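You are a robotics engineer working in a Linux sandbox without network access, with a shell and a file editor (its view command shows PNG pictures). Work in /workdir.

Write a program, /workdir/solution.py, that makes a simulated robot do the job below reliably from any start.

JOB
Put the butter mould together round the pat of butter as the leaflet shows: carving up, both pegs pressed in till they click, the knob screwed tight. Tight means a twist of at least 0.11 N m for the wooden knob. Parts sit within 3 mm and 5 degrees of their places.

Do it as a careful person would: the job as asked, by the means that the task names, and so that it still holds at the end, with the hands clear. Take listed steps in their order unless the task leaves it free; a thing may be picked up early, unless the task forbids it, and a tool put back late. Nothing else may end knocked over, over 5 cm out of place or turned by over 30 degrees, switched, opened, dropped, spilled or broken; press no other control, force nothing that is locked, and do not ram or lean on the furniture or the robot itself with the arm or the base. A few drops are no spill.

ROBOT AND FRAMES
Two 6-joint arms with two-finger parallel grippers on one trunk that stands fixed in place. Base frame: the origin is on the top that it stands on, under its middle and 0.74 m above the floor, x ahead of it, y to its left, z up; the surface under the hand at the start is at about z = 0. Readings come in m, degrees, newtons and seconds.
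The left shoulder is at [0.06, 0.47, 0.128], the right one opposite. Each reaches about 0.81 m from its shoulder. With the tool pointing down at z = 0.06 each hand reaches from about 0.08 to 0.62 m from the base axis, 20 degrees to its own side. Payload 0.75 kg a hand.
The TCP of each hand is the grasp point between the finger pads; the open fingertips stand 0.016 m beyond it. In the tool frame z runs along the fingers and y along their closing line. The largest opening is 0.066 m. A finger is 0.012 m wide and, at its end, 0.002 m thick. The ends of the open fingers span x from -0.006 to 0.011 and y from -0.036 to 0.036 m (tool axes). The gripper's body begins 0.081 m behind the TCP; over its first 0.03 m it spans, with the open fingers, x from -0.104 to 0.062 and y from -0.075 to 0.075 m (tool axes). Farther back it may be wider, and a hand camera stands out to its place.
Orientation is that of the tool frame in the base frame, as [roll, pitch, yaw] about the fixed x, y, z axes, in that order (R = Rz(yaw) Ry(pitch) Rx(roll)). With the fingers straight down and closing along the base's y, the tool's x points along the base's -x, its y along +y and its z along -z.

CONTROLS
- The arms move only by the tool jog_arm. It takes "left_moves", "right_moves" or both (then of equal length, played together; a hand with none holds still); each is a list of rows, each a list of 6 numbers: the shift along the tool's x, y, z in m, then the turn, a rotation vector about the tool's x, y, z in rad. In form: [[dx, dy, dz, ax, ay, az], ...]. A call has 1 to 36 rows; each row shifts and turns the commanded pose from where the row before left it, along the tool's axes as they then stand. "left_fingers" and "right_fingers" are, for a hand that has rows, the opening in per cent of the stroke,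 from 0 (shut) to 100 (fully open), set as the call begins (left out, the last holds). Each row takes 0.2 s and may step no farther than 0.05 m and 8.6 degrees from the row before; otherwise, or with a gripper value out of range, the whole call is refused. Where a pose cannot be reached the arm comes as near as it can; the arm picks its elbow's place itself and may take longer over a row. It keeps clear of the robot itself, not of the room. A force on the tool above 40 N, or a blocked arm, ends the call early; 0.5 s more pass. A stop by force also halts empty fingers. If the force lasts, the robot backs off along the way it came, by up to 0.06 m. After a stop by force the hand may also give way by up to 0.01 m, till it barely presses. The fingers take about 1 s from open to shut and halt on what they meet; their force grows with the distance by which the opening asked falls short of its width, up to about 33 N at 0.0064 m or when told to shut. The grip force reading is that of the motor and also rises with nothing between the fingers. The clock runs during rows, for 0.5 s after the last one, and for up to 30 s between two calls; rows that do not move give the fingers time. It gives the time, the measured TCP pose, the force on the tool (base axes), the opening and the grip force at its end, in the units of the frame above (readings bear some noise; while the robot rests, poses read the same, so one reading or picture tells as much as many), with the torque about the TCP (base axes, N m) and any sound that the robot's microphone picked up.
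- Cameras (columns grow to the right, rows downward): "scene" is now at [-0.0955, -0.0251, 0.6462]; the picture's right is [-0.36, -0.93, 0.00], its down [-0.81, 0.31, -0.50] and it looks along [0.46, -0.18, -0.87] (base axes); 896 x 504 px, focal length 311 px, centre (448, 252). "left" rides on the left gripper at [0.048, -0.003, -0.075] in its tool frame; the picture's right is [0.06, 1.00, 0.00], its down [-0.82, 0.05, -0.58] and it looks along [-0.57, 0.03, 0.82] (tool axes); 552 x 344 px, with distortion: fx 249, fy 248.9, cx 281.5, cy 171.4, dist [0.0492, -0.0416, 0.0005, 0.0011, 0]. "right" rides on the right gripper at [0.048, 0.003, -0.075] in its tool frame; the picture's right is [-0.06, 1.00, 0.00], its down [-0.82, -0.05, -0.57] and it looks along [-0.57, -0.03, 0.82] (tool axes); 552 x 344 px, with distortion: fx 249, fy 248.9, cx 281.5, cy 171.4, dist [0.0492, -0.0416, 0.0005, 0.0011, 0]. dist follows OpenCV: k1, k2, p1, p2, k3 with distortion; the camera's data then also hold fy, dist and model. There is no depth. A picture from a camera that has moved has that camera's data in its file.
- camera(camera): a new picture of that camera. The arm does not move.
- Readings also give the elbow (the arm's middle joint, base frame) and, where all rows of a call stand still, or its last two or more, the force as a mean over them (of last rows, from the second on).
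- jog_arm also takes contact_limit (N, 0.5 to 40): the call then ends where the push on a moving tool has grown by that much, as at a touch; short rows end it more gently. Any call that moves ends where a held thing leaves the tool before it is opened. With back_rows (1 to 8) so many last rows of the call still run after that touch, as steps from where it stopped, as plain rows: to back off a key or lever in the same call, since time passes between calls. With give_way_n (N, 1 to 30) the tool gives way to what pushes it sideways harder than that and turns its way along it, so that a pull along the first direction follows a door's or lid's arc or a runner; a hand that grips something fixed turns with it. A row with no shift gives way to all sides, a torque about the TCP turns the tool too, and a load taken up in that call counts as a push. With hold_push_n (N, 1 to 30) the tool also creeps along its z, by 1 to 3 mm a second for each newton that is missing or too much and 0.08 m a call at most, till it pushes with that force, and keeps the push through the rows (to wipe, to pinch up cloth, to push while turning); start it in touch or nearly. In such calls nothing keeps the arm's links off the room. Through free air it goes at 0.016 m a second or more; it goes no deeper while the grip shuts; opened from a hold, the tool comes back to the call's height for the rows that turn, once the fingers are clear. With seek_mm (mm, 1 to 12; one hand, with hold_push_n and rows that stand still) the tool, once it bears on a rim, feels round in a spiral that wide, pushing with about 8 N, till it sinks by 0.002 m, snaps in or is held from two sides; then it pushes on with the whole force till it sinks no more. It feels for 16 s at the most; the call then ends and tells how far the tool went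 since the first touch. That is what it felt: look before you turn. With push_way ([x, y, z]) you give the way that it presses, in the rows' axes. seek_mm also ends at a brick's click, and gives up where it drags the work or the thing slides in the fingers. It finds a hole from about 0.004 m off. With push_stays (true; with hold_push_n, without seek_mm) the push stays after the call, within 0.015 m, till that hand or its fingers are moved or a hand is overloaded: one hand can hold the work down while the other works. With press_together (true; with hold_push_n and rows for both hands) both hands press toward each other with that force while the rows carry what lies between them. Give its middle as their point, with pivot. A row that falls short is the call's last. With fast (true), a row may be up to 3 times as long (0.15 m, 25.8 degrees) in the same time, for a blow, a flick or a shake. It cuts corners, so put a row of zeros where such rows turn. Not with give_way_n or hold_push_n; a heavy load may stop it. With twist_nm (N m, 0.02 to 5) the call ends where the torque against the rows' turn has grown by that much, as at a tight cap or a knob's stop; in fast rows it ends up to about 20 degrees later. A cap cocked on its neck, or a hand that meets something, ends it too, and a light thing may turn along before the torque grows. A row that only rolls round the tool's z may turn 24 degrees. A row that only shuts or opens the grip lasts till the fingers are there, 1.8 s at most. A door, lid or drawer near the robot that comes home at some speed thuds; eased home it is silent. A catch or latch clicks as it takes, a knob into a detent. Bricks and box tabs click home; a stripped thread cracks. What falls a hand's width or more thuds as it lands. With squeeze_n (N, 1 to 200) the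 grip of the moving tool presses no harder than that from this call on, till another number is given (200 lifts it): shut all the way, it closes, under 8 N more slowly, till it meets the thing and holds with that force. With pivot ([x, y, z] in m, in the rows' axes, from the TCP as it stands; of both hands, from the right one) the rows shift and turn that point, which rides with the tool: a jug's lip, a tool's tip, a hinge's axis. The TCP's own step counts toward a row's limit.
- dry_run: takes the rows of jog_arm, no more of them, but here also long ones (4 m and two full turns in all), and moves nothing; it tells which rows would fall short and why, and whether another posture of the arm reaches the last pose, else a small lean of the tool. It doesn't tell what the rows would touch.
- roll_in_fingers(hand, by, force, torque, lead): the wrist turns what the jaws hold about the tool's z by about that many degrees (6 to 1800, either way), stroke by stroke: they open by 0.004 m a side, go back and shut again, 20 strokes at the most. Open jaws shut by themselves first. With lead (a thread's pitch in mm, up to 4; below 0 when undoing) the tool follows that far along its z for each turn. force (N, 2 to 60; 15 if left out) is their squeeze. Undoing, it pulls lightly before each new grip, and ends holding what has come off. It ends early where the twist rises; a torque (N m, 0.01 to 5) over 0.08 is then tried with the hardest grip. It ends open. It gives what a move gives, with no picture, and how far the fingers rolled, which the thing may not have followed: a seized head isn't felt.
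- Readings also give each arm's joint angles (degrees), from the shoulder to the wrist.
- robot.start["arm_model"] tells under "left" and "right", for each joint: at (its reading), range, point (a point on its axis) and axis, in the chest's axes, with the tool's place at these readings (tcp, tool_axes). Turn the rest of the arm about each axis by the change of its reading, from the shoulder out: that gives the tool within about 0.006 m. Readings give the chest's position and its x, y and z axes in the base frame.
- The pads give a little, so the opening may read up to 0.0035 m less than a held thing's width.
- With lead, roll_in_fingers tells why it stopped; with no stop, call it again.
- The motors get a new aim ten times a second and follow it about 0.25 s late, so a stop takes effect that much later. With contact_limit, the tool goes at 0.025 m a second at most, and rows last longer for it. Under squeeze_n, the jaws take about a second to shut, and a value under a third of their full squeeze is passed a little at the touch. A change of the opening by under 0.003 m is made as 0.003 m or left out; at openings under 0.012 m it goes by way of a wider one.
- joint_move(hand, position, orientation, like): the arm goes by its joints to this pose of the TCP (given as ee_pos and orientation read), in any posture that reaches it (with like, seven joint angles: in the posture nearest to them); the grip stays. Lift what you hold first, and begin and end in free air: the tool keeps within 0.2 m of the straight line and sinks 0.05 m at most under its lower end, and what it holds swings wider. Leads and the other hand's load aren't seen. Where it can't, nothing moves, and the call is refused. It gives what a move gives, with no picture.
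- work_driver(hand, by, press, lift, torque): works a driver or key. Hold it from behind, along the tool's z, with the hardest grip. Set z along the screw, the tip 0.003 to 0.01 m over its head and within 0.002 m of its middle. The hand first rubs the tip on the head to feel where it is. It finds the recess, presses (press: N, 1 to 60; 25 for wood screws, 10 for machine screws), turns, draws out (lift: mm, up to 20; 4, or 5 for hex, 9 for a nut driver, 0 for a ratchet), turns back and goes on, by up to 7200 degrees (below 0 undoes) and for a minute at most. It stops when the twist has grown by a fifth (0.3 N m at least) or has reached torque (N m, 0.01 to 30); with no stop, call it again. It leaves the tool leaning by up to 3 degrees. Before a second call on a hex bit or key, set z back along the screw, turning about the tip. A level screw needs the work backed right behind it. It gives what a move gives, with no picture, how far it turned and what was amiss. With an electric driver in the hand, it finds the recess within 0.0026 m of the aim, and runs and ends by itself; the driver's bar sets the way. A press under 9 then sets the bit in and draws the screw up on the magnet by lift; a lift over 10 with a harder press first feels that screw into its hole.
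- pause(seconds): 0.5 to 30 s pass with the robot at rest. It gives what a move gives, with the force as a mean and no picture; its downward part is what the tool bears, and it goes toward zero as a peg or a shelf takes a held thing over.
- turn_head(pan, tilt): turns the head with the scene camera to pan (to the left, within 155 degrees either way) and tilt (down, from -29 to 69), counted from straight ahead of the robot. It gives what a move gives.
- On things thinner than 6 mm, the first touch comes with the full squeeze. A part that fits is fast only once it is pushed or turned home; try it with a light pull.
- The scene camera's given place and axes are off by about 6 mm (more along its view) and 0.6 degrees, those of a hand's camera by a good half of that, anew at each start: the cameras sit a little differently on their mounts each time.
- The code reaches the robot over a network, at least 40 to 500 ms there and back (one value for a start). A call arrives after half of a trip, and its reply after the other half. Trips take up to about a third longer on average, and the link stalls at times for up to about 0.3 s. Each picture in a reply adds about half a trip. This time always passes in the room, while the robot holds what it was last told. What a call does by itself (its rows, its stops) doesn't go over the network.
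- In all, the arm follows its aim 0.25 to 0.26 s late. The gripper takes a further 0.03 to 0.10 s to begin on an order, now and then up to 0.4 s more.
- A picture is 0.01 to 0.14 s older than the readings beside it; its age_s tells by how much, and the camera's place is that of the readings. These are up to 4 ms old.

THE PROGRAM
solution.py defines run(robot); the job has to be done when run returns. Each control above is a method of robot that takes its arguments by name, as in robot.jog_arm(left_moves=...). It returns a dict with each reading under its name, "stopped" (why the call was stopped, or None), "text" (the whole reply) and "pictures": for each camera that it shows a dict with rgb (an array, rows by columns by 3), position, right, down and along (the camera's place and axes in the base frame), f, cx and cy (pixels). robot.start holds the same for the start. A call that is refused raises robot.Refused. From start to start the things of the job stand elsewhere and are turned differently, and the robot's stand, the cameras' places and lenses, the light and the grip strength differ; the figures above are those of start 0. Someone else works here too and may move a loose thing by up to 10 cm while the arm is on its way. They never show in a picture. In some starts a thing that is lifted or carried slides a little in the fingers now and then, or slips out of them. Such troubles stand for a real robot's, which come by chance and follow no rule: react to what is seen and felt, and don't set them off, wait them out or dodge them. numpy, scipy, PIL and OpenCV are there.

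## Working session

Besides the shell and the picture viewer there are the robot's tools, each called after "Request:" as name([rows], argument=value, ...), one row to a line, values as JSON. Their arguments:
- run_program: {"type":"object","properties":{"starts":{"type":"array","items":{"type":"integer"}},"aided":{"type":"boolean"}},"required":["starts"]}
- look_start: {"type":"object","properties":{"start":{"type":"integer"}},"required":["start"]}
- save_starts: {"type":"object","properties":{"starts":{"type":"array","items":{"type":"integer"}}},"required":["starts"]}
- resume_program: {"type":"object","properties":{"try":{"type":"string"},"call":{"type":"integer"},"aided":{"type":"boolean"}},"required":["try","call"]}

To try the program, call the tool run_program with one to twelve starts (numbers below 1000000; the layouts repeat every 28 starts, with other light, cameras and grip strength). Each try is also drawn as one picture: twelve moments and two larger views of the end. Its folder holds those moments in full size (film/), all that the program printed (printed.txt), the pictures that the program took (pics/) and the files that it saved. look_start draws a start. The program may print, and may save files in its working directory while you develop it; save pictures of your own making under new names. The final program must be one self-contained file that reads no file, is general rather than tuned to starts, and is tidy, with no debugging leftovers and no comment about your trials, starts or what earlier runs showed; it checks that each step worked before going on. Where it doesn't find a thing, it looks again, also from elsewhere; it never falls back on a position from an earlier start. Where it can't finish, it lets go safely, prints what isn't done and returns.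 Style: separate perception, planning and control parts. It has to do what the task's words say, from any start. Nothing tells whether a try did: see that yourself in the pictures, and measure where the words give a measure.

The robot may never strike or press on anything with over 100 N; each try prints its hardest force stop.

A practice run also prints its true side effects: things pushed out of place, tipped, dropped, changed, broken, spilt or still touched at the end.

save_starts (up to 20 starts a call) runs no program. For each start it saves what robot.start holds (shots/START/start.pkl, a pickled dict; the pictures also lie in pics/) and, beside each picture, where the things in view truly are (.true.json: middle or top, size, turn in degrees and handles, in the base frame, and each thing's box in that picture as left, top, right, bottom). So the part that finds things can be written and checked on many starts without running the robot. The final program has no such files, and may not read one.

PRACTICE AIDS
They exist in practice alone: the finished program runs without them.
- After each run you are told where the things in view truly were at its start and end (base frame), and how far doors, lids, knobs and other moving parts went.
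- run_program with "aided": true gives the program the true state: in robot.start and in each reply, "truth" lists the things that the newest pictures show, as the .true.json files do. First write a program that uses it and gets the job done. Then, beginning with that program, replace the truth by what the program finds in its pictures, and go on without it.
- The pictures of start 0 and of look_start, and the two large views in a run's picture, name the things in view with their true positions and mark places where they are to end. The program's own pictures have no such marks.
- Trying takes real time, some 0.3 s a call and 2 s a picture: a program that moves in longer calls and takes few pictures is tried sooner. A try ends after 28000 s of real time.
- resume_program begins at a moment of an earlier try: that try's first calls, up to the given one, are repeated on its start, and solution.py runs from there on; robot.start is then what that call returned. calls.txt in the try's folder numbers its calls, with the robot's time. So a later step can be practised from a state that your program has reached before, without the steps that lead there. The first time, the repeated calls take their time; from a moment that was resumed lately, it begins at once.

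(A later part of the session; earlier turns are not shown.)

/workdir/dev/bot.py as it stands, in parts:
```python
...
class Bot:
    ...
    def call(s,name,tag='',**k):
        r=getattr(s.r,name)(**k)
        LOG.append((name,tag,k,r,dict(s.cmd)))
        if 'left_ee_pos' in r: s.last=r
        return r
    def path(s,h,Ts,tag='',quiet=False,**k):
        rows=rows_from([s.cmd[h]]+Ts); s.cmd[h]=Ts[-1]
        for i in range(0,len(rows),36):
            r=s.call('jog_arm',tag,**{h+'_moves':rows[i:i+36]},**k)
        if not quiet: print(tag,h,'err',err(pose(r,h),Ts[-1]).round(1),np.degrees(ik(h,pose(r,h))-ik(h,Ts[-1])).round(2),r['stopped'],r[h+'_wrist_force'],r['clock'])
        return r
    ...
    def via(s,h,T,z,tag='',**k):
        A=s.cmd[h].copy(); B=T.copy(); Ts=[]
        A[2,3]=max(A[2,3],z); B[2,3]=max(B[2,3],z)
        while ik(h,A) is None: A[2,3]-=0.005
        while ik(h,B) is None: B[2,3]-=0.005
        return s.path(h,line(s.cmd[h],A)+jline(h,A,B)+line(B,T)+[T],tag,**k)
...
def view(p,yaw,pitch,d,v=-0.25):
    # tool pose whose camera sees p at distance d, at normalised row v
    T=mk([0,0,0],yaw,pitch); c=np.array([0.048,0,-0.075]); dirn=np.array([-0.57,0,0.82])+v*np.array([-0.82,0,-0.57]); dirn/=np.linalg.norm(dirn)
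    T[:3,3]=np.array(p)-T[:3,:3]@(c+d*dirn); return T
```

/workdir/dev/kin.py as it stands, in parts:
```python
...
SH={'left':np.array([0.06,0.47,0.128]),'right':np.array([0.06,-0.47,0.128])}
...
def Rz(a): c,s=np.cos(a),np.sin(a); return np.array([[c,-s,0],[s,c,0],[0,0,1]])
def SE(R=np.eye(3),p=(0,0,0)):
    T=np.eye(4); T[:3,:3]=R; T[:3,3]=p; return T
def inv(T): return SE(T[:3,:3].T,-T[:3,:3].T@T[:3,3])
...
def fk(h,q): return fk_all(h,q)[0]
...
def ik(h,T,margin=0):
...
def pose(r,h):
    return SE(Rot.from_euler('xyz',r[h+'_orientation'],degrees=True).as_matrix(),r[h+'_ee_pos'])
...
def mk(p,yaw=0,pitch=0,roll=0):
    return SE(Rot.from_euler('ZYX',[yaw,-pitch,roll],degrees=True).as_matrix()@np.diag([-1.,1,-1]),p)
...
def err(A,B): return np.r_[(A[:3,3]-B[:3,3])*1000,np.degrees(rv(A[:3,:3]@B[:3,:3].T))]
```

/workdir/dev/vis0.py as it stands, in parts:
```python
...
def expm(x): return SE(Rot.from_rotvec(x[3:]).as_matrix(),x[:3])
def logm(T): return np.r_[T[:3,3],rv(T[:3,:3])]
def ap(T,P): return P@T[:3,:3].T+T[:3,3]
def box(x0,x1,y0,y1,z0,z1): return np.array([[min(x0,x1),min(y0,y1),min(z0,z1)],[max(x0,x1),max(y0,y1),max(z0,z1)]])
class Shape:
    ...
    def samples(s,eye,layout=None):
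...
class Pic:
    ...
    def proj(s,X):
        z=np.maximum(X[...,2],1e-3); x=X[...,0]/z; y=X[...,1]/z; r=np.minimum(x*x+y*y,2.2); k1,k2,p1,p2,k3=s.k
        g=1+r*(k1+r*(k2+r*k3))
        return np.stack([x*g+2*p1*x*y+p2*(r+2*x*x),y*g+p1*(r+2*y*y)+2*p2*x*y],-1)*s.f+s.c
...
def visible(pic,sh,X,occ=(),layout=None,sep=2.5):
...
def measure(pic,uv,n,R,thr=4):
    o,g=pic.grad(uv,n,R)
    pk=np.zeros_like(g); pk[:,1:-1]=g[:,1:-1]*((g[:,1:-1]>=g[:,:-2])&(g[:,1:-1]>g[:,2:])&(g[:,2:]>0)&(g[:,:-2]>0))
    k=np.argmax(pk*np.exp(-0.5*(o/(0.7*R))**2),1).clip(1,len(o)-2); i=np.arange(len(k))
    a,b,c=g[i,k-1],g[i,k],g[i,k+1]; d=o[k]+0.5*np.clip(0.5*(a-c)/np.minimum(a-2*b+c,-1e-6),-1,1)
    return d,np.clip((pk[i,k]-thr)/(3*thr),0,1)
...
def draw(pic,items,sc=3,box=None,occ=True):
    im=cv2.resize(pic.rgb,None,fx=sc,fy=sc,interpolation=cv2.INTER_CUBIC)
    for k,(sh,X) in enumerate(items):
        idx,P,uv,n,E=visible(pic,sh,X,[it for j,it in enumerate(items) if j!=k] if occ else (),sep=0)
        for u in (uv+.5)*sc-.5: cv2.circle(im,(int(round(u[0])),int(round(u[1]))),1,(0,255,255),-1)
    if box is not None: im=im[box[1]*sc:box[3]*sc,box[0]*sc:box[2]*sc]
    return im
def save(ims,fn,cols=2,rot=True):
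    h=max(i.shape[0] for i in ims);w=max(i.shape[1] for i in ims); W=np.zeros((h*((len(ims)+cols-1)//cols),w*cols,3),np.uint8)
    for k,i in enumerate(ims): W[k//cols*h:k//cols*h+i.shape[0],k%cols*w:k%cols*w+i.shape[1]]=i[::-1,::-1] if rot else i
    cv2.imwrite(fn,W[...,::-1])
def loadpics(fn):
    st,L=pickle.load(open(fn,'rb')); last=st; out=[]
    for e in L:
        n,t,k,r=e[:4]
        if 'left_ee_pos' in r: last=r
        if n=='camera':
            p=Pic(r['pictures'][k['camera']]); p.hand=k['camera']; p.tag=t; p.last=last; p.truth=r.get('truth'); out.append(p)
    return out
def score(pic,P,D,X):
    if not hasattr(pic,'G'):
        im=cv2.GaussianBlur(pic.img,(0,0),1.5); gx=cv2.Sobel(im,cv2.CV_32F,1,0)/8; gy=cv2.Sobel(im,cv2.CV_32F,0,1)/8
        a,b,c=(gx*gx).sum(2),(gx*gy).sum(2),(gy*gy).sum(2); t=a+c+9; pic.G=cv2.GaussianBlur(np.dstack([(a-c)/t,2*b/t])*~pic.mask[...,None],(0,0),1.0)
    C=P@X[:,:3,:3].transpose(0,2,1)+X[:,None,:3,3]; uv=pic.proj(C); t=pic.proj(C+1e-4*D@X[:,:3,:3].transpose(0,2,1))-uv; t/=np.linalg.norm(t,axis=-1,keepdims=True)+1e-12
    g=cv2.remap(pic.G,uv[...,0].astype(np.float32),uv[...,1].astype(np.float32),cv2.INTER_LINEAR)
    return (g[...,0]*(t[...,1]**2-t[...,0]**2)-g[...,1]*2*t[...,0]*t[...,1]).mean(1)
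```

View /workdir/pics/a.png

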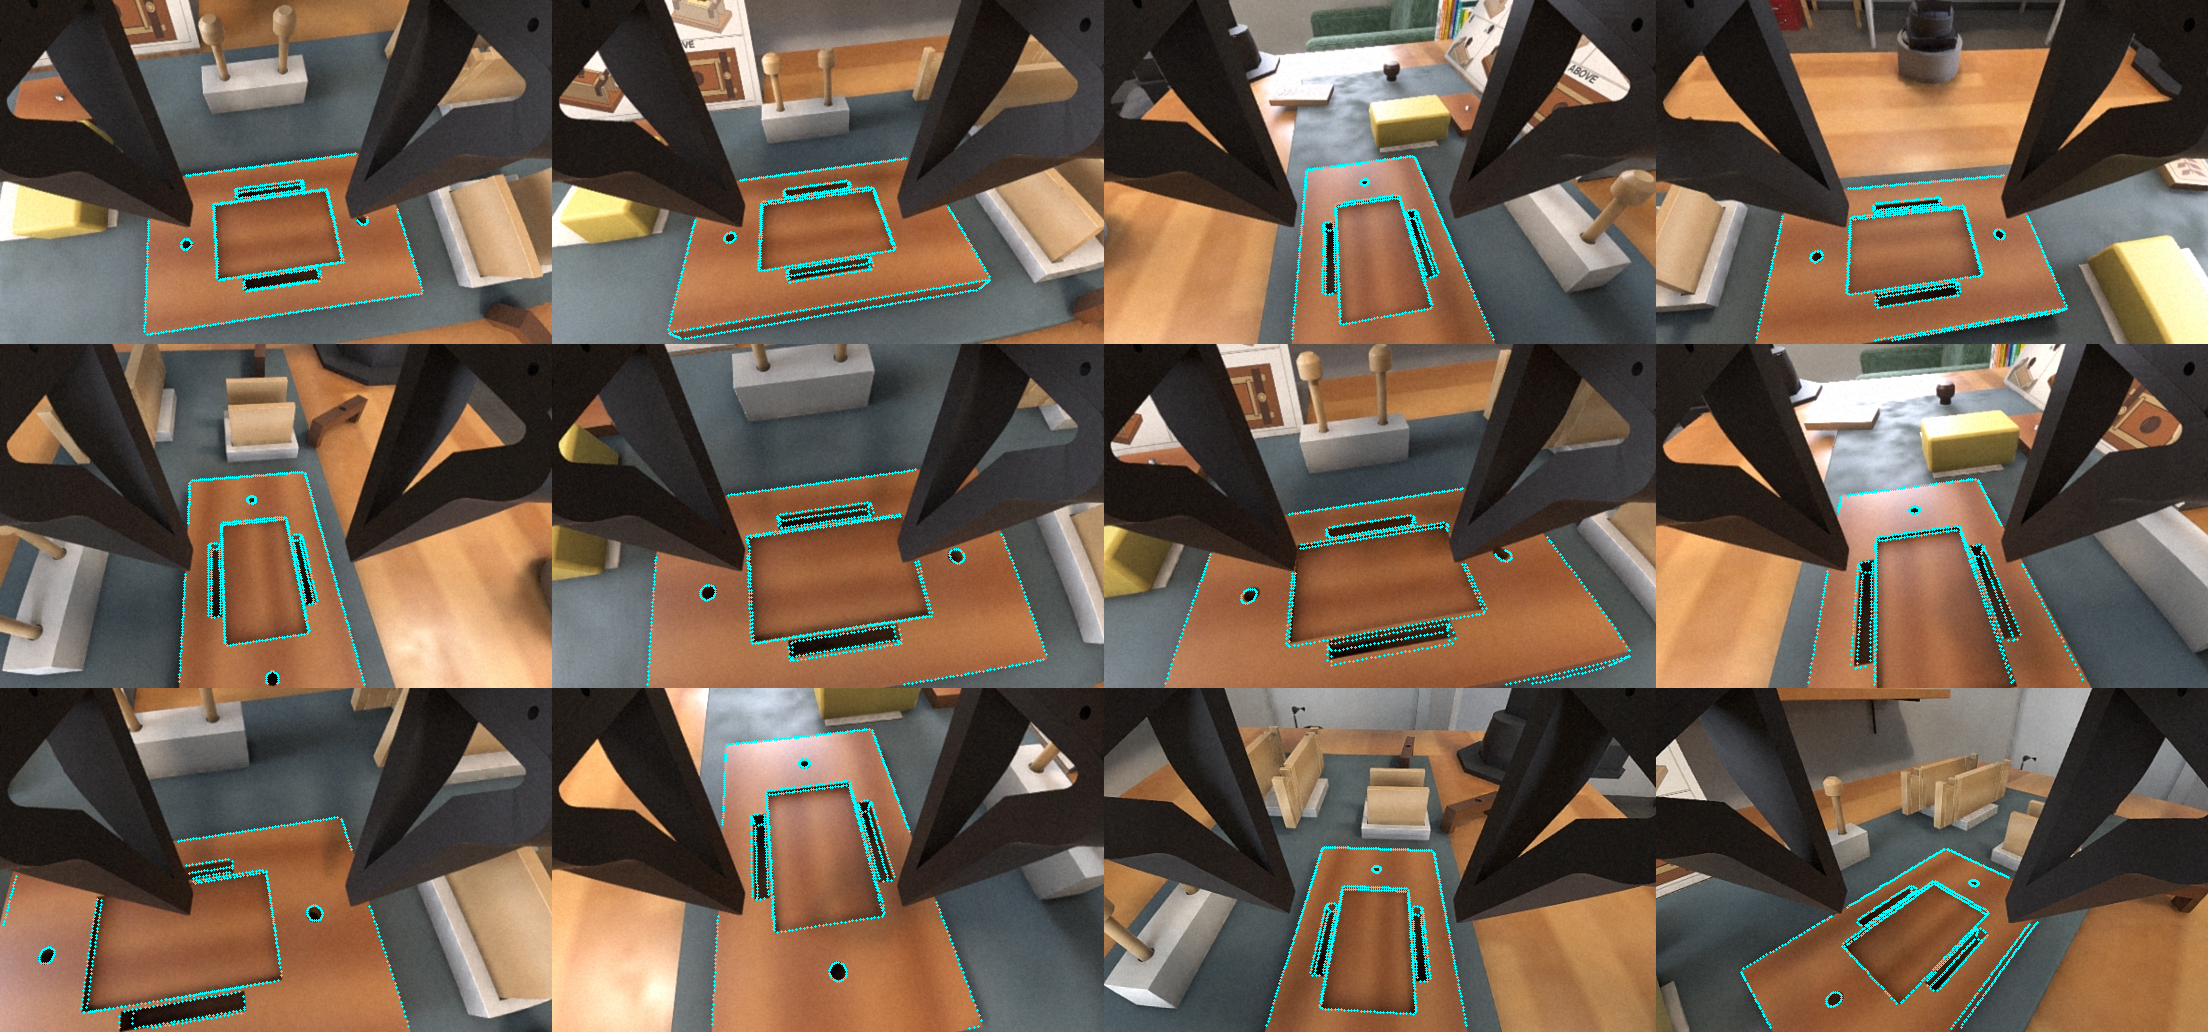

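```bash
cd /workdir/dev; cat >> vis0.py <<'EOF'
def masks(pics):
    for p in pics:
        if p.hand!='scene': p.mask=np.load(f'/workdir/dev/mask_{p.hand}.npy')
def bundle(pics,Xs,make,par,free,Rs=(4,3,2,2),sig=None):
    # make(par)-> list of (shape, pose in common frame)
    par=dict(par); Xs=list(Xs)
    for R in Rs:
        items=make(par); obs=[]
        for i,(p,X) in enumerate(zip(pics,Xs)):
            for k,(sh,Y) in enumerate(items):
                idx,P,uv,n,E=visible(p,sh,X@Y,[(s2,X@Y2) for j,(s2,Y2) in enumerate(items) if j!=k])
                if len(idx)==0: continue
                d,w=measure(p,uv,n,R); obs.append((i,k,idx,sh.layout,uv+n*d[:,None],n,w))
        def res(items,Xs):
            return np.concatenate([w*((pics[i].proj(ap(Xs[i]@items[k][1],items[k][0].samples(inv(Xs[i]@items[k][1])[:3,3],lay)[0][idx]))-tgt)*n).sum(1) for i,k,idx,lay,tgt,n,w in obs])
        own=np.concatenate([[o[0]]*len(o[2]) for o in obs])
        for it in range(3):
            items=make(par); r=np.nan_to_num(res(items,Xs)); J=np.zeros((len(r),len(free)+6*len(Xs)))
            for a,f in enumerate(free): J[:,a]=(res(make({**par,f:par[f]+2e-6}),Xs)-r)/2e-6
            for a in range(6):
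                dr=(res(items,[X@expm(np.eye(6)[a]*1e-6) for X in Xs])-r)/1e-6; J[np.arange(len(r)),len(free)+6*own+a]=dr
            J=np.nan_to_num(J); w=1/(1+(r/(R/5))**2); H=J.T@(J*w[:,None])+np.eye(J.shape[1])*1e4; x=-np.linalg.solve(H,J.T@(w*r))
            for a,f in enumerate(free): par[f]+=x[a]
            Xs=[X@expm(x[len(free)+6*i:][:6]) for i,X in enumerate(Xs)]
    sd=np.sqrt(np.diag(np.linalg.inv(H)))*0.3
    print({f:f'{par[f]*1000:.2f}+-{sd[a]*1000:.2f}' for a,f in enumerate(free)},'med',np.median(np.abs(r[r!=0])).round(3))
    return par,Xs
def search(p,items,X,rng=3,st=.5):
    P=[];D=[]
    for k,(sh,Y) in enumerate(items):
        idx,P1,uv,n,E=visible(p,sh,X@Y,[(s2,X@Y2) for j,(s2,Y2) in enumerate(items) if j!=k],sep=0)
        P.append(ap(Y,P1)); D.append(sh.samples(inv(X@Y)[:3,3])[1][idx]@Y[:3,:3].T)
    P=np.concatenate(P);D=np.concatenate(D); k=max(1,len(P)//250)
    g=np.radians(np.arange(-rng,rng+.01,st)); c=np.array([expm(np.r_[0,0,z,a,b,c])@X for a in g for b in g for c in np.radians([-1.5,0,1.5]) for z in (-.005,0,.005)])
    return c[np.argmax(score(p,P[::k],D[::k],c))]
EOF
cat > t2.py <<'EOF'
from vis0 import *
pics=loadpics('../runs/005_start0/log.pkl'); masks(pics)
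res=pickle.load(open('basefit.pkl','rb'))
def base(q):
    return [(Shape([box(-.105,.105,-q['w'],q['w'],-q['h'],0)],[box(-q['a'],q['a'],-q['b'],q['b'],-q['d'],1),box(-q['sl'],q['sl'],q['s0'],q['s1'],-q['sd'],1),box(-q['sl'],q['sl'],-q['s0'],-q['s1'],-q['sd'],1)],[(q['hx'],0,0,q['hr']),(-q['hx'],0,0,q['hr'])]),np.eye(4))]
par=dict(w=.06,h=.0199,a=.0505,b=.0305,d=.004,sl=.0305,s0=.0325,s1=.0415,hx=.074,hr=.0042,sd=.011)
ps=[pics[i] for i in res]
par,Xs=bundle(ps,res.values(),base,par,list(par),Rs=(5,4,3,2,2))
W=SE(Rz(-np.pi/2),[.315,-.06,.032])
for p,X in zip(ps,Xs): print(err(W@inv(X),p.T).round(1))
pickle.dump(dict(zip(res,Xs)),open('basefit2.pkl','wb'))
B=base(par)[0][0]
save([cv2.resize(ps[6].rgb[40:180,130:400],None,fx=3,fy=3,interpolation=cv2.INTER_CUBIC),draw(ps[6],[(B,Xs[6])],3,(130,40,400,180)),cv2.resize(pics[11].rgb[10:150,110:380],None,fx=3,fy=3,interpolation=cv2.INTER_CUBIC),cv2.resize(pics[18].rgb[30:170,200:470],None,fx=3,fy=3,interpolation=cv2.INTER_CUBIC),
cv2.resize(pics[19].rgb[10:150,210:480],None,fx=3,fy=3,interpolation=cv2.INTER_CUBIC),cv2.resize(pics[20].rgb[10:150,210:480],None,fx=3,fy=3,interpolation=cv2.INTER_CUBIC)],'../pics/a.png',2)
for i,p in enumerate(pics): print(i,p.tag,end='; ')
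EOF
time python3 t2.py
```

```text
Traceback (most recent call last):
  File "/workdir/dev/t2.py", line 8, in <module>
    par,Xs=bundle(ps,res.values(),base,par,list(par),Rs=(5,4,3,2,2))
           ~~~~~~^^^^^^^^^^^^^^^^^^^^^^^^^^^^^^^^^^^^^^^^^^^^^^^^^^^
  File "/workdir/dev/vis0.py", line 161, in bundle
    items=make(par); r=np.nan_to_num(res(items,Xs)); J=np.zeros((len(r),len(free)+6*len(Xs)))
                                     ~~~^^^^^^^^^^
  File "/workdir/dev/vis0.py", line 158, in res
    return np.concatenate([w*((pics[i].proj(ap(Xs[i]@items[k][1],items[k][0].samples(inv(Xs[i]@items[k][1])[:3,3],lay)[0][idx]))-tgt)*n).sum(1) for i,k,idx,lay,tgt,n,w in obs])
                                                                 ~~~~~~~~~~~~~~~~~~~^^^^^^^^^^^^^^^^^^^^^^^^^^^^^^^^^^
  File "/workdir/dev/vis0.py", line 47, in samples
    I,F=layout; a,b=s.segs[I,0],s.segs[I,1]
                    ~~~~~~^^^^^
IndexError: index 24 is out of bounds for axis 0 with size 24

real	0m2.064s
user	0m1.859s
sys	0m0.232s
```

View /workdir/pics/a.png

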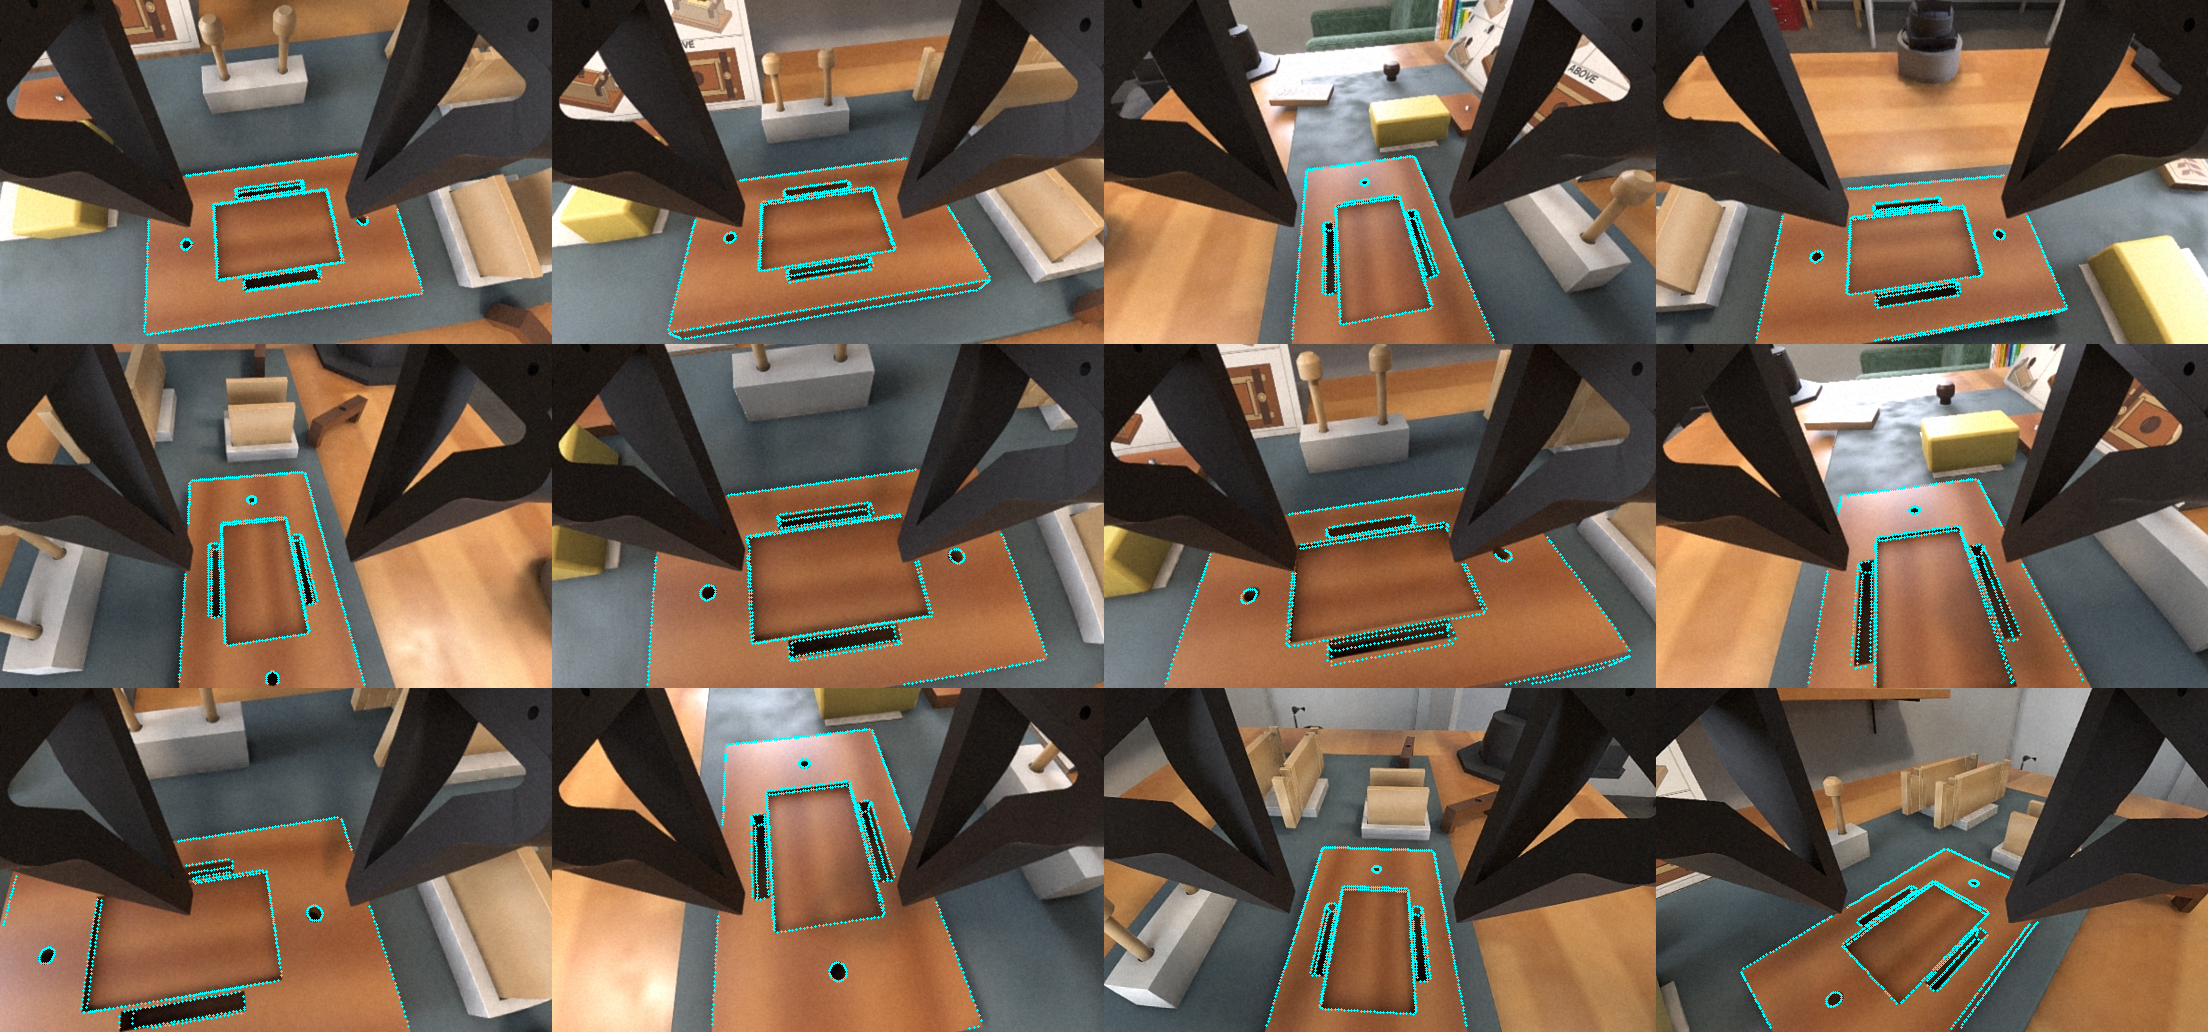

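```bash
cd /workdir/dev; sed -i 's/for a,f in enumerate(free): par\[f\]+=x\[a\]/for a,f in enumerate(free): par[f]+=np.clip(x[a],-4e-4,4e-4)/; s/H=J.T@(J\*w\[:,None\])+np.eye(J.shape\[1\])\*1e4;/H=J.T@(J*w[:,None])+np.diag([1e6]*len(free)+[1e4,1e4,1e4,1e2,1e2,1e2]*len(Xs));/' vis0.py; sed -i "s/list(par),Rs/[k for k in par if k!='sd'],Rs/" t2.py; time python3 t2.py
```

```text
{'w': '60.00+-0.01', 'h': '19.17+-0.10', 'a': '49.77+-0.30', 'b': '29.83+-0.30', 'd': '-0.00+-0.30', 'sl': '30.22+-0.02', 's0': '31.72+-0.01', 's1': '40.20+-0.01', 'hx': '72.95+-0.02', 'hr': '4.07+-0.01'} med 0.076
[ 0.1  1.2 10.9  1.9  1.8 -4.2]
[-4.3  2.9  8.5  2.6  2.3 -4.6]
[-5.5 -4.5  5.4  2.8  2.2 -4.8]
[ 1.8 -7.4  5.6  2.9  2.  -4.3]
[ 3.9 -0.5  9.6  2.5  2.2 -4.2]
[ 0.3  1.5 10.9  1.9  1.7 -4.7]
[-3.8  2.6  8.4  2.8  2.1 -4.9]
[-4.8 -4.9  5.6  2.7  2.2 -5.1]
[-1.   2.6  9.7  2.2  1.5 -5.1]
[-5.3 -3.7  4.6  2.6  1.3 -4.9]
[-4.  -3.4  1.  -0.9 -0.6 -0.1]
[-3.8 -2.7  1.1 -0.7 -0.3 -0.3]
0 base; 1 base; 2 base; 3 base; 4 base; 5 basec; 6 basec; 7 basec; 8 basec; 9 basec; 10 side; 11 side; 12 side; 13 side; 14 side; 15 sidec; 16 sidec; 17 sidec; 18 sidec; 19 sidec; 20 sidec; 21 end; 22 end; 23 end; 24 end; 25 peg; 26 peg; 27 yoke; 28 yoke; 29 yoke; 30 yoke; 31 block; 32 block; 33 block; 34 knob; 35 knob; 36 knob; 37 plate; 38 plate; 39 plate; 40 butter; 41 butter; 42 base; 43 base; 44 ; 
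real	0m2.924s
user	0m2.935s
sys	0m0.224s
```

```bash
cd /workdir/dev; sed -i "s/if k!='sd'/if k not in ('sd','d')/; s/d=.004,/d=.003,/" t2.py; time python3 t2.py | head -3
```

```text
{'w': '59.99+-0.01', 'h': '19.09+-0.10', 'a': '49.66+-0.02', 'b': '29.82+-0.01', 'sl': '30.19+-0.02', 's0': '31.70+-0.01', 's1': '40.19+-0.01', 'hx': '72.93+-0.02', 'hr': '4.06+-0.01'} med 0.079
[ 0.4  1.2 10.9  1.9  1.9 -4.2]
[-4.5  2.8  8.4  2.6  2.3 -4.6]
real	0m2.193s
user	0m2.442s
sys	0m0.207s
```

View /workdir/pics/a.png

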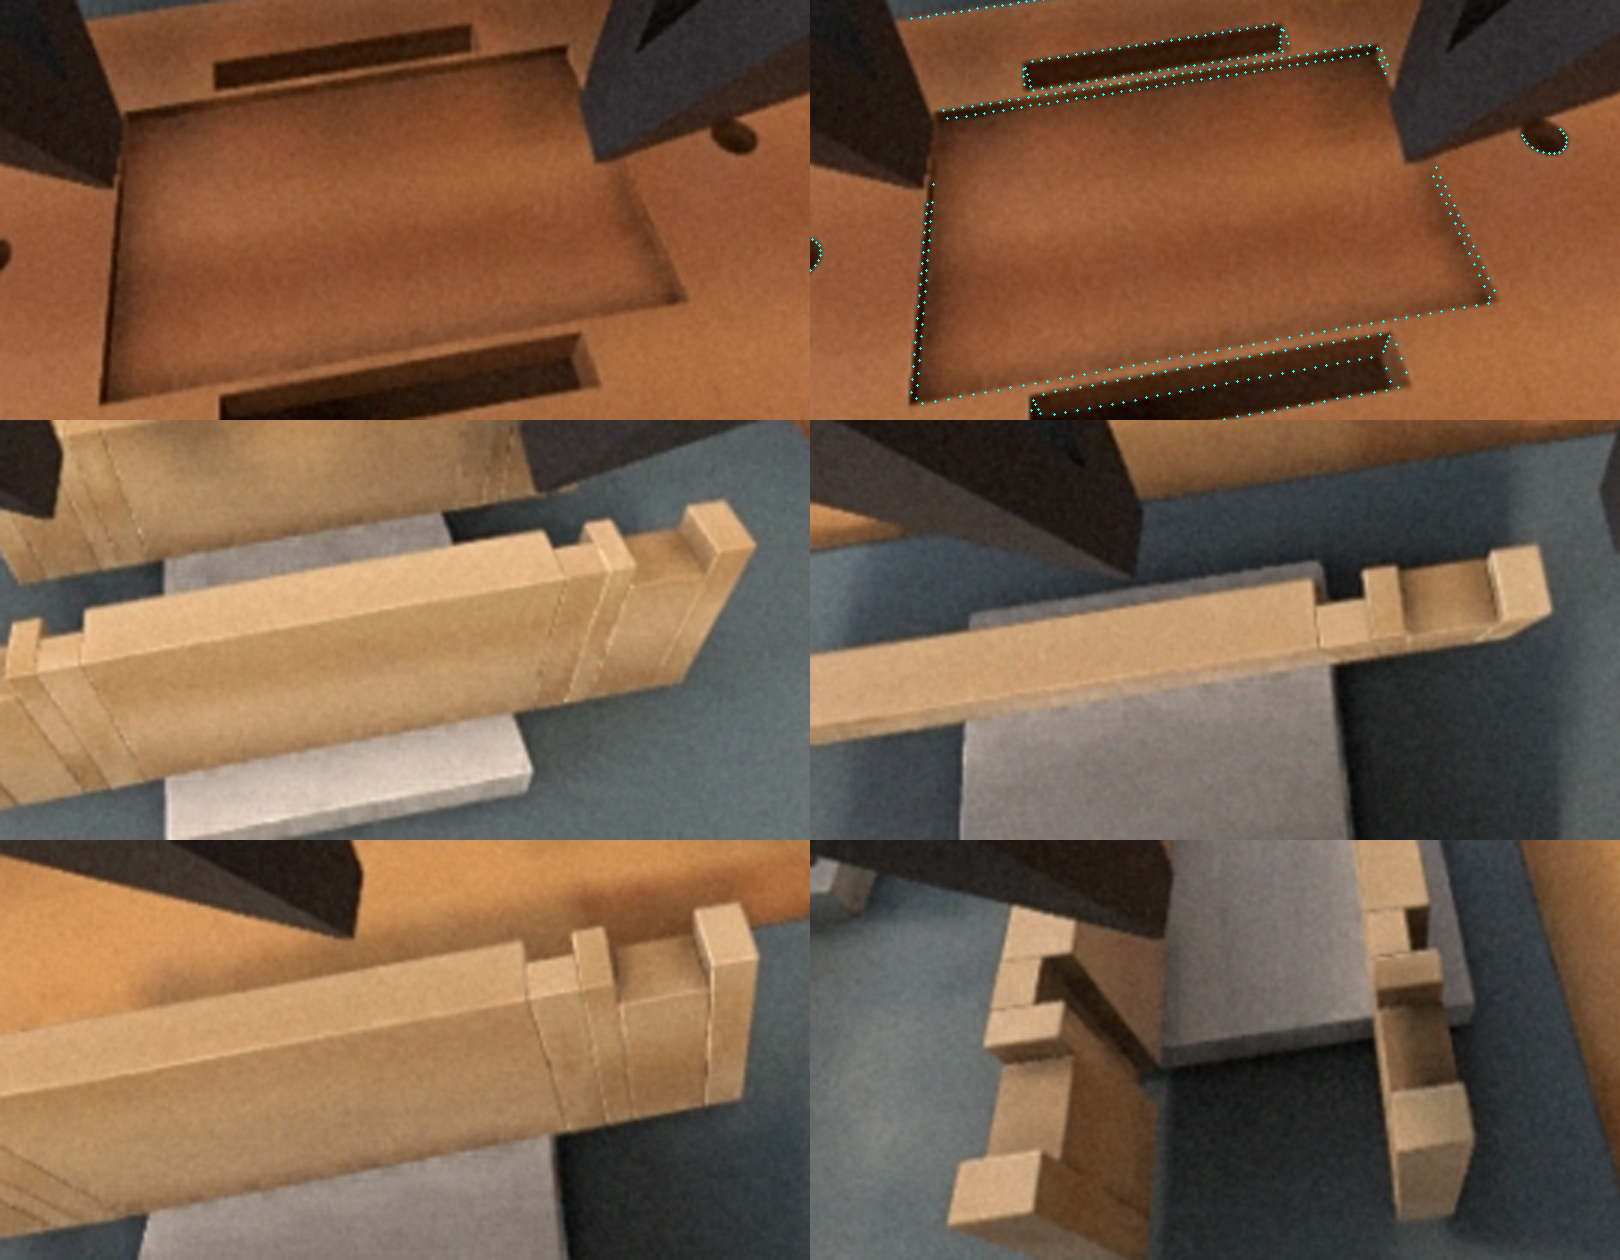

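```bash
cd /workdir/dev; cat > t3.py <<'EOF'
from vis0 import *
import vis0
pics=loadpics('../runs/005_start0/log.pkl'); masks(pics)
res=pickle.load(open('basefit2.pkl','rb')); W=SE(Rz(-np.pi/2),[.315,-.06,.032])
MOUNT={h:np.mean([logm(inv(pose(p.last,h))@p.T) for p in pics if p.hand==h],0) for h in SH}; print(MOUNT)
MOUNT={h:expm(v) for h,v in MOUNT.items()}
for p in pics:
    if p.hand!='scene': p.q=ik(p.hand,p.T@inv(MOUNT[p.hand]))
def cam(p,x): return fk(p.hand,p.q+x[:6])@MOUNT[p.hand]@expm(x[6:12])
cal={}
for h in SH:
    ids=[i for i in res if pics[i].hand==h]
    f=lambda x:np.r_[np.concatenate([err(cam(pics[i],x),W@inv(res[i]))/[.5,.5,.5,.2,.2,.2] for i in ids]),x/np.repeat([.04,.04,.003,.006],3)]
    x=least_squares(f,np.zeros(12)).x; cal[h]=x; print(h,np.degrees(x[:6]),x[6:9]*1000,np.degrees(x[9:]))
    for i in ids: print(err(cam(pics[i],x),W@inv(res[i])).round(2),np.degrees(pics[i].q).round(0))
for p in pics:
    if p.hand!='scene': p.T0=cam(p,cal[p.hand])
pickle.dump({i:p.T0 for i,p in enumerate(pics) if p.hand!='scene'},open('T0.pkl','wb'))
EOF
python3 t3.py
cat > t4.py <<'EOF'
from vis0 import *
import sys
pics=loadpics('../runs/005_start0/log.pkl'); masks(pics); T0=pickle.load(open('T0.pkl','rb'))
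if len(sys.argv)>2:
    for p in pics: p.img=cv2.GaussianBlur((255*(p.rgb/255.)**float(sys.argv[2])).astype(np.float32),(0,0),0.6)
def mirror(bs): return [b for a in bs for b in (a,box(-a[0,0],-a[1,0],a[0,1],a[1,1],a[0,2],a[1,2]))]
def side(q):
    s=Shape([box(-.09,.09,-q['t'],q['t'],-q['h'],0)],mirror([box(q['g0'],q['g1'],q['t']-q['gd'],1,-1,1),box(q['n0'],q['n1'],-1,1,-q['nd'],1)]))
    rack=Shape([box(-q['rx'],q['rx'],-q['ry'],q['ry'],-.076,-q['h']-.0001)])
    return [(s,SE(p=[0,-q['sep'],0])),(s,SE(p=[0,q['sep'],0])),(rack,np.eye(4))]
def end(q):
    s=Shape([box(-q['t'],q['t'],-q['w'],q['w'],-.062,0)])
    rack=Shape([box(-q['rx'],q['rx'],-q['ry'],q['ry'],-.062,-q['rz'])])
    return [(s,SE(p=[-.024,0,0])),(s,SE(p=[.024,0,0])),(rack,np.eye(4))]
def yoke(q):
    return [(Shape([box(-q['t'],q['t'],-.053,.053,-q['h'],0)],[box(-1,1,-q['i'],q['i'],-1,-q['b'])],[(0,0,0,q['r'])]),np.eye(4))]
def pegs(q):
    s=Shape(circles=[(0,0,0,q['r0'])],lathes=[[((q['r0'],0),(q['r1'],-q['z1']),2),((q['r1'],-q['z1']),(q['r1'],-q['z2']),5),((q['r1'],-q['z2']),(q['r3'],-q['z3']),2),((q['rs'],-.03),(q['rs'],-.06),15)]],solids=[box(-.006,.006,-.006,.006,-.02,-.0002),box(-.003,.003,-.003,.003,-.09,-.02)])
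    rack=Shape([box(-q['rx'],q['rx'],-q['ry'],q['ry'],-.0965,-q['rz'])],circles=[(x,0,-q['rz'],q['hr']) for x in (-.028,.028)])
    return [(s,SE(p=[-.028,0,0])),(s,SE(p=[.028,0,0])),(rack,np.eye(4))]
def block(q): return [(Shape([box(-q['a'],q['a'],-.0295,.0295,-q['h'],0)],circles=[(0,0,0,q['r'])]),np.eye(4))]
def plate(q): return [(Shape([box(-.049,.049,-q['b'],q['b'],-q['h'],0)],circles=[(0,0,q['s'],q['r'])],lathes=[[((q['r'],0),(q['r'],q['s']),4)]]),np.eye(4))]
def base(q):
    return [(Shape([box(-.105,.105,-q['w'],q['w'],-q['h'],0)],[box(-q['a'],q['a'],-q['b'],q['b'],-q['d'],1),box(-q['sl'],q['sl'],q['s0'],q['s1'],-q['sd'],1),box(-q['sl'],q['sl'],-q['s0'],-q['s1'],-q['sd'],1)],[(q['hx'],0,0,q['hr']),(-q['hx'],0,0,q['hr'])]),np.eye(4))]
J={'base':(base,dict(w=.06,h=.0199,a=.05,b=.03,d=.0035,sl=.0305,s0=.0317,s1=.0403,hx=.073,hr=.0042,sd=.011),['d','sd'],SE(Rz(-np.pi/2),[.315,-.06,.032]),range(10)),
'side':(side,dict(t=.006,h=.062,g0=.05,g1=.059,gd=.005,n0=.0645,n1=.0815,nd=.008,rx=.04,ry=.046,sep=.032),[],SE(Rz(-np.pi/2),[.455,-.295,.088]),range(10,21)),
'end':(end,dict(t=.004,w=.0345,rx=.036,ry=.042,rz=.05),[],SE(Rz(-np.pi/2),[.295,-.245,.074]),range(21,25)),
'yoke':(yoke,dict(t=.008,h=.034,i=.0425,b=.014,r=.0047),['h'],SE(Rz(np.radians(172)),[.272,-.431,.046]),range(27,31)),
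'pegs':(pegs,dict(r0=.006,r1=.009,z1=.004,z2=.016,r3=.005,z3=.02,rs=.004,rx=.045,ry=.013,rz=.062,hr=.0048),[],SE(Rz(-np.pi/2),[.465,-.06,.1085]),[1,5,6,25,26,39,41]),
'block':(block,dict(a=.0495,h=.012,r=.005),[],SE(Rz(np.radians(169)),[.235,.264,.024]),range(31,34)),
'plate':(plate,dict(b=.029,h=.012,s=.008,r=.003),[],SE(Rz(-np.pi/2),[.48,.14,.024]),[37,38,39,40,41,36])}
mk_,par,fix,W,ids=J[sys.argv[1]]; ps=[pics[i] for i in ids]
Xs=[search(pics[i],mk_(par),inv(T0[i])@W,rng=2.5,st=.25) for i in ids]
_,Xs=bundle(ps,Xs,mk_,par,[],Rs=(4,3))
par,Xs=bundle(ps,Xs,mk_,par,[k for k in par if k not in fix],Rs=(5,5,4,3,2,2))
ims=[]
for i,p,X in zip(ids,ps,Xs):
    c=p.proj(ap(X,np.array([[0,0,-.025]])))[0].astype(int); x0=np.clip(c[0]-110,0,332); y0=np.clip(c[1]-70,0,204)
    ims.append(draw(p,[(s,X@Y) for s,Y in mk_(par)],2,(x0,y0,x0+220,y0+140)))
    if len(sys.argv)<3: print('   ',i,err(W@inv(X),T0[i]).round(1))
pickle.dump(ims,open(f'ims_{sys.argv[1]}.pkl','wb'))
EOF
for k in side end yoke pegs block plate; do echo $k; python3 t4.py $k 2>&1 | tail -13; done;  for k in base side end; do python3 t4.py $k 2.2 | tail -1; done
python3 -c "
from vis0 import *
L=lambda k:pickle.load(open(f'ims_{k}.pkl','rb'))
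save([L('side')[i] for i in (1,8,10)]+L('end')[1:3]+L('yoke')[1:4:2]+L('pegs')[2:5]+L('plate')[1:3],'../pics/a.png',4)"
```

```text
{'left': array([ 0.0478, -0.0028, -0.0743, -0.4901, -0.4604,  1.4583]), 'right': array([ 0.048 ,  0.0031, -0.0744, -0.4695, -0.4968,  1.5731])}
left [-0.4866 -0.3437  0.2934 -0.0718 -0.8789 -0.2204] [-0.4266  0.2695  0.4869] [0.0583 0.1945 0.1362]
[0.04 0.   0.14 0.06 0.08 0.  ] [-61.  35.  56.  -5.  81.  30.]
[-0.02 -0.03 -0.13 -0.06 -0.06 -0.01] [-68.  23.  79.   7.  59. -20.]
right [-0.8873 -1.03    1.1362  3.1095 -1.257   3.0948] [ 0.3127  0.7254 -5.1277] [-0.0745 -0.0952  0.0142]
[-0.39  0.65  0.31 -0.03 -0.12  0.  ] [53. 34. 57. 11. 98. 54.]
[ 0.93 -1.09 -0.47  0.07  0.06  0.1 ] [ 67.  19.  82. -10.  75.  69.]
[-0.27 -0.06 -0.51 -0.03  0.05 -0.08] [ 53.  14.  90.   6.  69. -39.]
[-0.13  1.08  0.15 -0.13  0.04  0.07] [  56.   28.   64.   -0.   87. -124.]
[ 0.8   0.4   0.25 -0.02  0.16  0.  ] [ 59.  31.  62.  -0.  88. 150.]
[-0.02  0.99  0.35 -0.1  -0.06 -0.04] [52. 36. 64. 11. 89. 51.]
[ 0.71 -0.82 -0.1   0.06  0.13  0.14] [ 63.  24.  84. -10.  67.  67.]
[-0.29  0.09 -0.03 -0.09  0.06 -0.08] [ 55.  21.  89.   6.  62. -37.]
[-0.34 -0.    0.09 -0.02 -0.06 -0.04] [50. 25. 84.  7. 77. 48.]
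[ 0.03 -0.15  0.36 -0.02 -0.02  0.03] [ 57.  27.  81.  -6.  81. -31.]
side
{} med 0.146
{'t': '5.95+-0.00', 'h': '61.69+-0.05', 'g0': '49.63+-0.03', 'g1': '58.51+-0.03', 'gd': '4.85+-0.02', 'n0': '64.61+-0.02', 'n1': '81.50+-0.03', 'nd': '8.06+-0.03', 'rx': '41.10+-0.06', 'ry': '43.11+-0.08', 'sep': '32.01+-0.01'} med 0.115
    10 [ 0.5 -3.1 -0.4  0.1 -0.1  0. ]
    11 [ 1.2 -1.8  2.2  0.   0.1 -0.1]
    12 [ 2.  -4.   0.2  0.1  0.1  0.1]
    13 [ 1.5 -1.8 -0.1 -0.1  0.1  0. ]
    14 [ 1.8 -3.1  0.8  0.2 -0.  -0.1]
    15 [ 0.5 -2.3  0.   0.1  0.   0. ]
    16 [ 1.  -1.4  1.2  0.1  0.1 -0.1]
    17 [ 1.8 -1.4  0.6  0.1  0.2  0. ]
    18 [ 0.6 -4.2 -1.2  0.2  0.1 -0. ]
    19 [ 1.9 -3.6  0.5  0.2  0.2  0.1]
    20 [ 1.7 -3.8 -0.8  0.2  0.1  0. ]
end
{} med 0.484
{'t': '3.83+-0.01', 'w': '34.48+-0.03', 'rx': '38.05+-0.03', 'ry': '42.04+-0.03', 'rz': '46.30+-0.09'} med 0.158
    21 [ 1.1 -0.5  1.3  0.  -0.   0.1]
    22 [ 1.   0.7  2.9 -0.   0.2 -0. ]
    23 [ 1.3 -0.7  2.2 -0.1 -0.   0.1]
    24 [ 0.9  2.   1.4 -0.5 -0.  -0. ]
yoke
{} med 0.142
{'t': '8.01+-0.02', 'i': '43.16+-0.07', 'b': '13.79+-0.07', 'r': '4.53+-0.02'} med 0.112
    27 [ 0.9 -4.2  2.6  0.7 -0.4  0.5]
    28 [ 1.4 -3.3  4.6  0.2  0.4  0.5]
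    29 [ 0.9 -4.9  1.3  0.5 -1.1  0.7]
    30 [ 2.4 -3.2  3.6  0.4 -0.2  0.4]
pegs
{} med 0.426
{'r0': '4.92+-0.02', 'r1': '9.04+-0.03', 'z1': '4.22+-0.16', 'z2': '15.38+-0.17', 'r3': '4.45+-0.29', 'z3': '19.43+-0.29', 'rs': '4.02+-0.02', 'rx': '49.99+-0.03', 'ry': '16.00+-0.02', 'rz': '61.97+-0.03', 'hr': '4.85+-0.02'} med 0.107
    1 [ 0.7  0.9  2.4 -0.   0.4 -0.1]
    5 [ 0.5 -1.6  0.1  0.2  0.2  0.1]
    6 [ 0.3  0.4  1.9  0.   0.4 -0.1]
    25 [ 0.1 -1.2 -0.3 -0.1  0.1 -0.1]
    26 [ 0.4 -1.4  0.4 -0.1  0.  -0.1]
    39 [-0.2  5.6 -3.8 -1.4 -0.4  0.4]
    41 [-1.3  1.8  1.7 -0.2 -0.2  0.2]
block
{} med 0.104
{'a': '49.70+-0.04', 'h': '11.89+-0.12', 'r': '5.23+-0.02'} med 0.076
    31 [ 1.   1.4  3.4 -0.8 -0.   0.9]
    32 [-1.9 -0.   3.8 -0.3 -0.   0.7]
    33 [-1.9  2.3  4.1 -0.8 -0.   0.8]
plate
{} med 0.115
{'b': '29.00+-0.03', 'h': '11.66+-0.08', 's': '5.70+-0.08', 'r': '1.93+-0.02'} med 0.082
    37 [ 2.2  4.4 -1.1 -1.  -0.2 -0.1]
    38 [-0.4  2.6 -0.9 -0.4 -0.1  0.1]
    39 [ 0.3  5.5  0.3 -0.5 -0.2  0.4]
    40 [ 2.1  3.3 -1.8 -0.8 -0.1 -0. ]
    41 [-0.1  2.7 -0.2 -0.5  0.  -0. ]
    36 [-1.6  4.5  3.3  0.1 -0.3  0.5]
{'w': '59.95+-0.01', 'h': '19.39+-0.20', 'a': '49.84+-0.02', 'b': '29.93+-0.02', 'sl': '30.41+-0.02', 's0': '31.57+-0.01', 's1': '40.40+-0.01', 'hx': '73.01+-0.02', 'hr': '4.28+-0.01'} med 0.066
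{'t': '5.89+-0.00', 'h': '61.76+-0.04', 'g0': '49.46+-0.03', 'g1': '58.70+-0.03', 'gd': '4.86+-0.02', 'n0': '64.62+-0.02', 'n1': '81.63+-0.03', 'nd': '8.14+-0.03', 'rx': '44.87+-0.02', 'ry': '43.84+-0.03', 'sep': '32.03+-0.01'} med 0.113
{'t': '3.79+-0.01', 'w': '34.52+-0.03', 'rx': '37.94+-0.03', 'ry': '41.93+-0.03', 'rz': '46.25+-0.09'} med 0.135
```

```bash
cd /workdir
cat > solution.py <<'EOF'
import sys; sys.path.insert(0,'/workdir/dev')
from bot import *
def run(robot):
    b=Bot(robot)
    try:
        for h,o,yaw in (('right','left',80),('left','right',-80)):
            s=1 if o=='left' else -1
            b.via(o,mk([0.3,0.35*s,0.22]),0.2)
            T=view([0.265,-0.01,0.032],yaw,0,0.17); b.via(h,T,0.2,'h0'); b.cam(h,'hyst')
            q0=ik(h,T); t=np.zeros(6); d=np.array([1,1,-1,1,-1,1.]); st=np.array([.15,.25,.3,.35,.3,.3]); lim=st*np.array([5,5,6,5,6,4])
            for i in range(34):
                t+=d*st; d=np.where(np.abs(t)>lim-1e-6,-d,d)
                b.path(h,[fk(h,q0+np.radians(t))],'hyst',quiet=True); b.cam(h,'hyst')
            b.call('pause','pause',seconds=5); b.cam(h,'pause')
            b.via(h,mk([0.1,-0.15*s,0.1],0,0),0.17)
            for f in (100,75,50,25,10,0,50,100):
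                r=b.path(h,[b.cmd[h]]*5,'fing',quiet=True,**{h+'_fingers':f}); b.cam(h,'fing'); print(f,r[h+'_opening'],r[h+'_grasp_force'])
        b.via('left',mk([0.3,0.35,0.22]),0.2)
        # the right hand as the left camera sees it
        for yaw in (0,90,180):
            b.via('right',mk([0.25,0.0,0.16],yaw,0),0.2)
            b.via('left',view([0.25,0,0.2],-90,45,0.24,0.1),0.2); b.cam('left','hand')
    finally:
        b.save()
EOF
```

```text
(no output)
```

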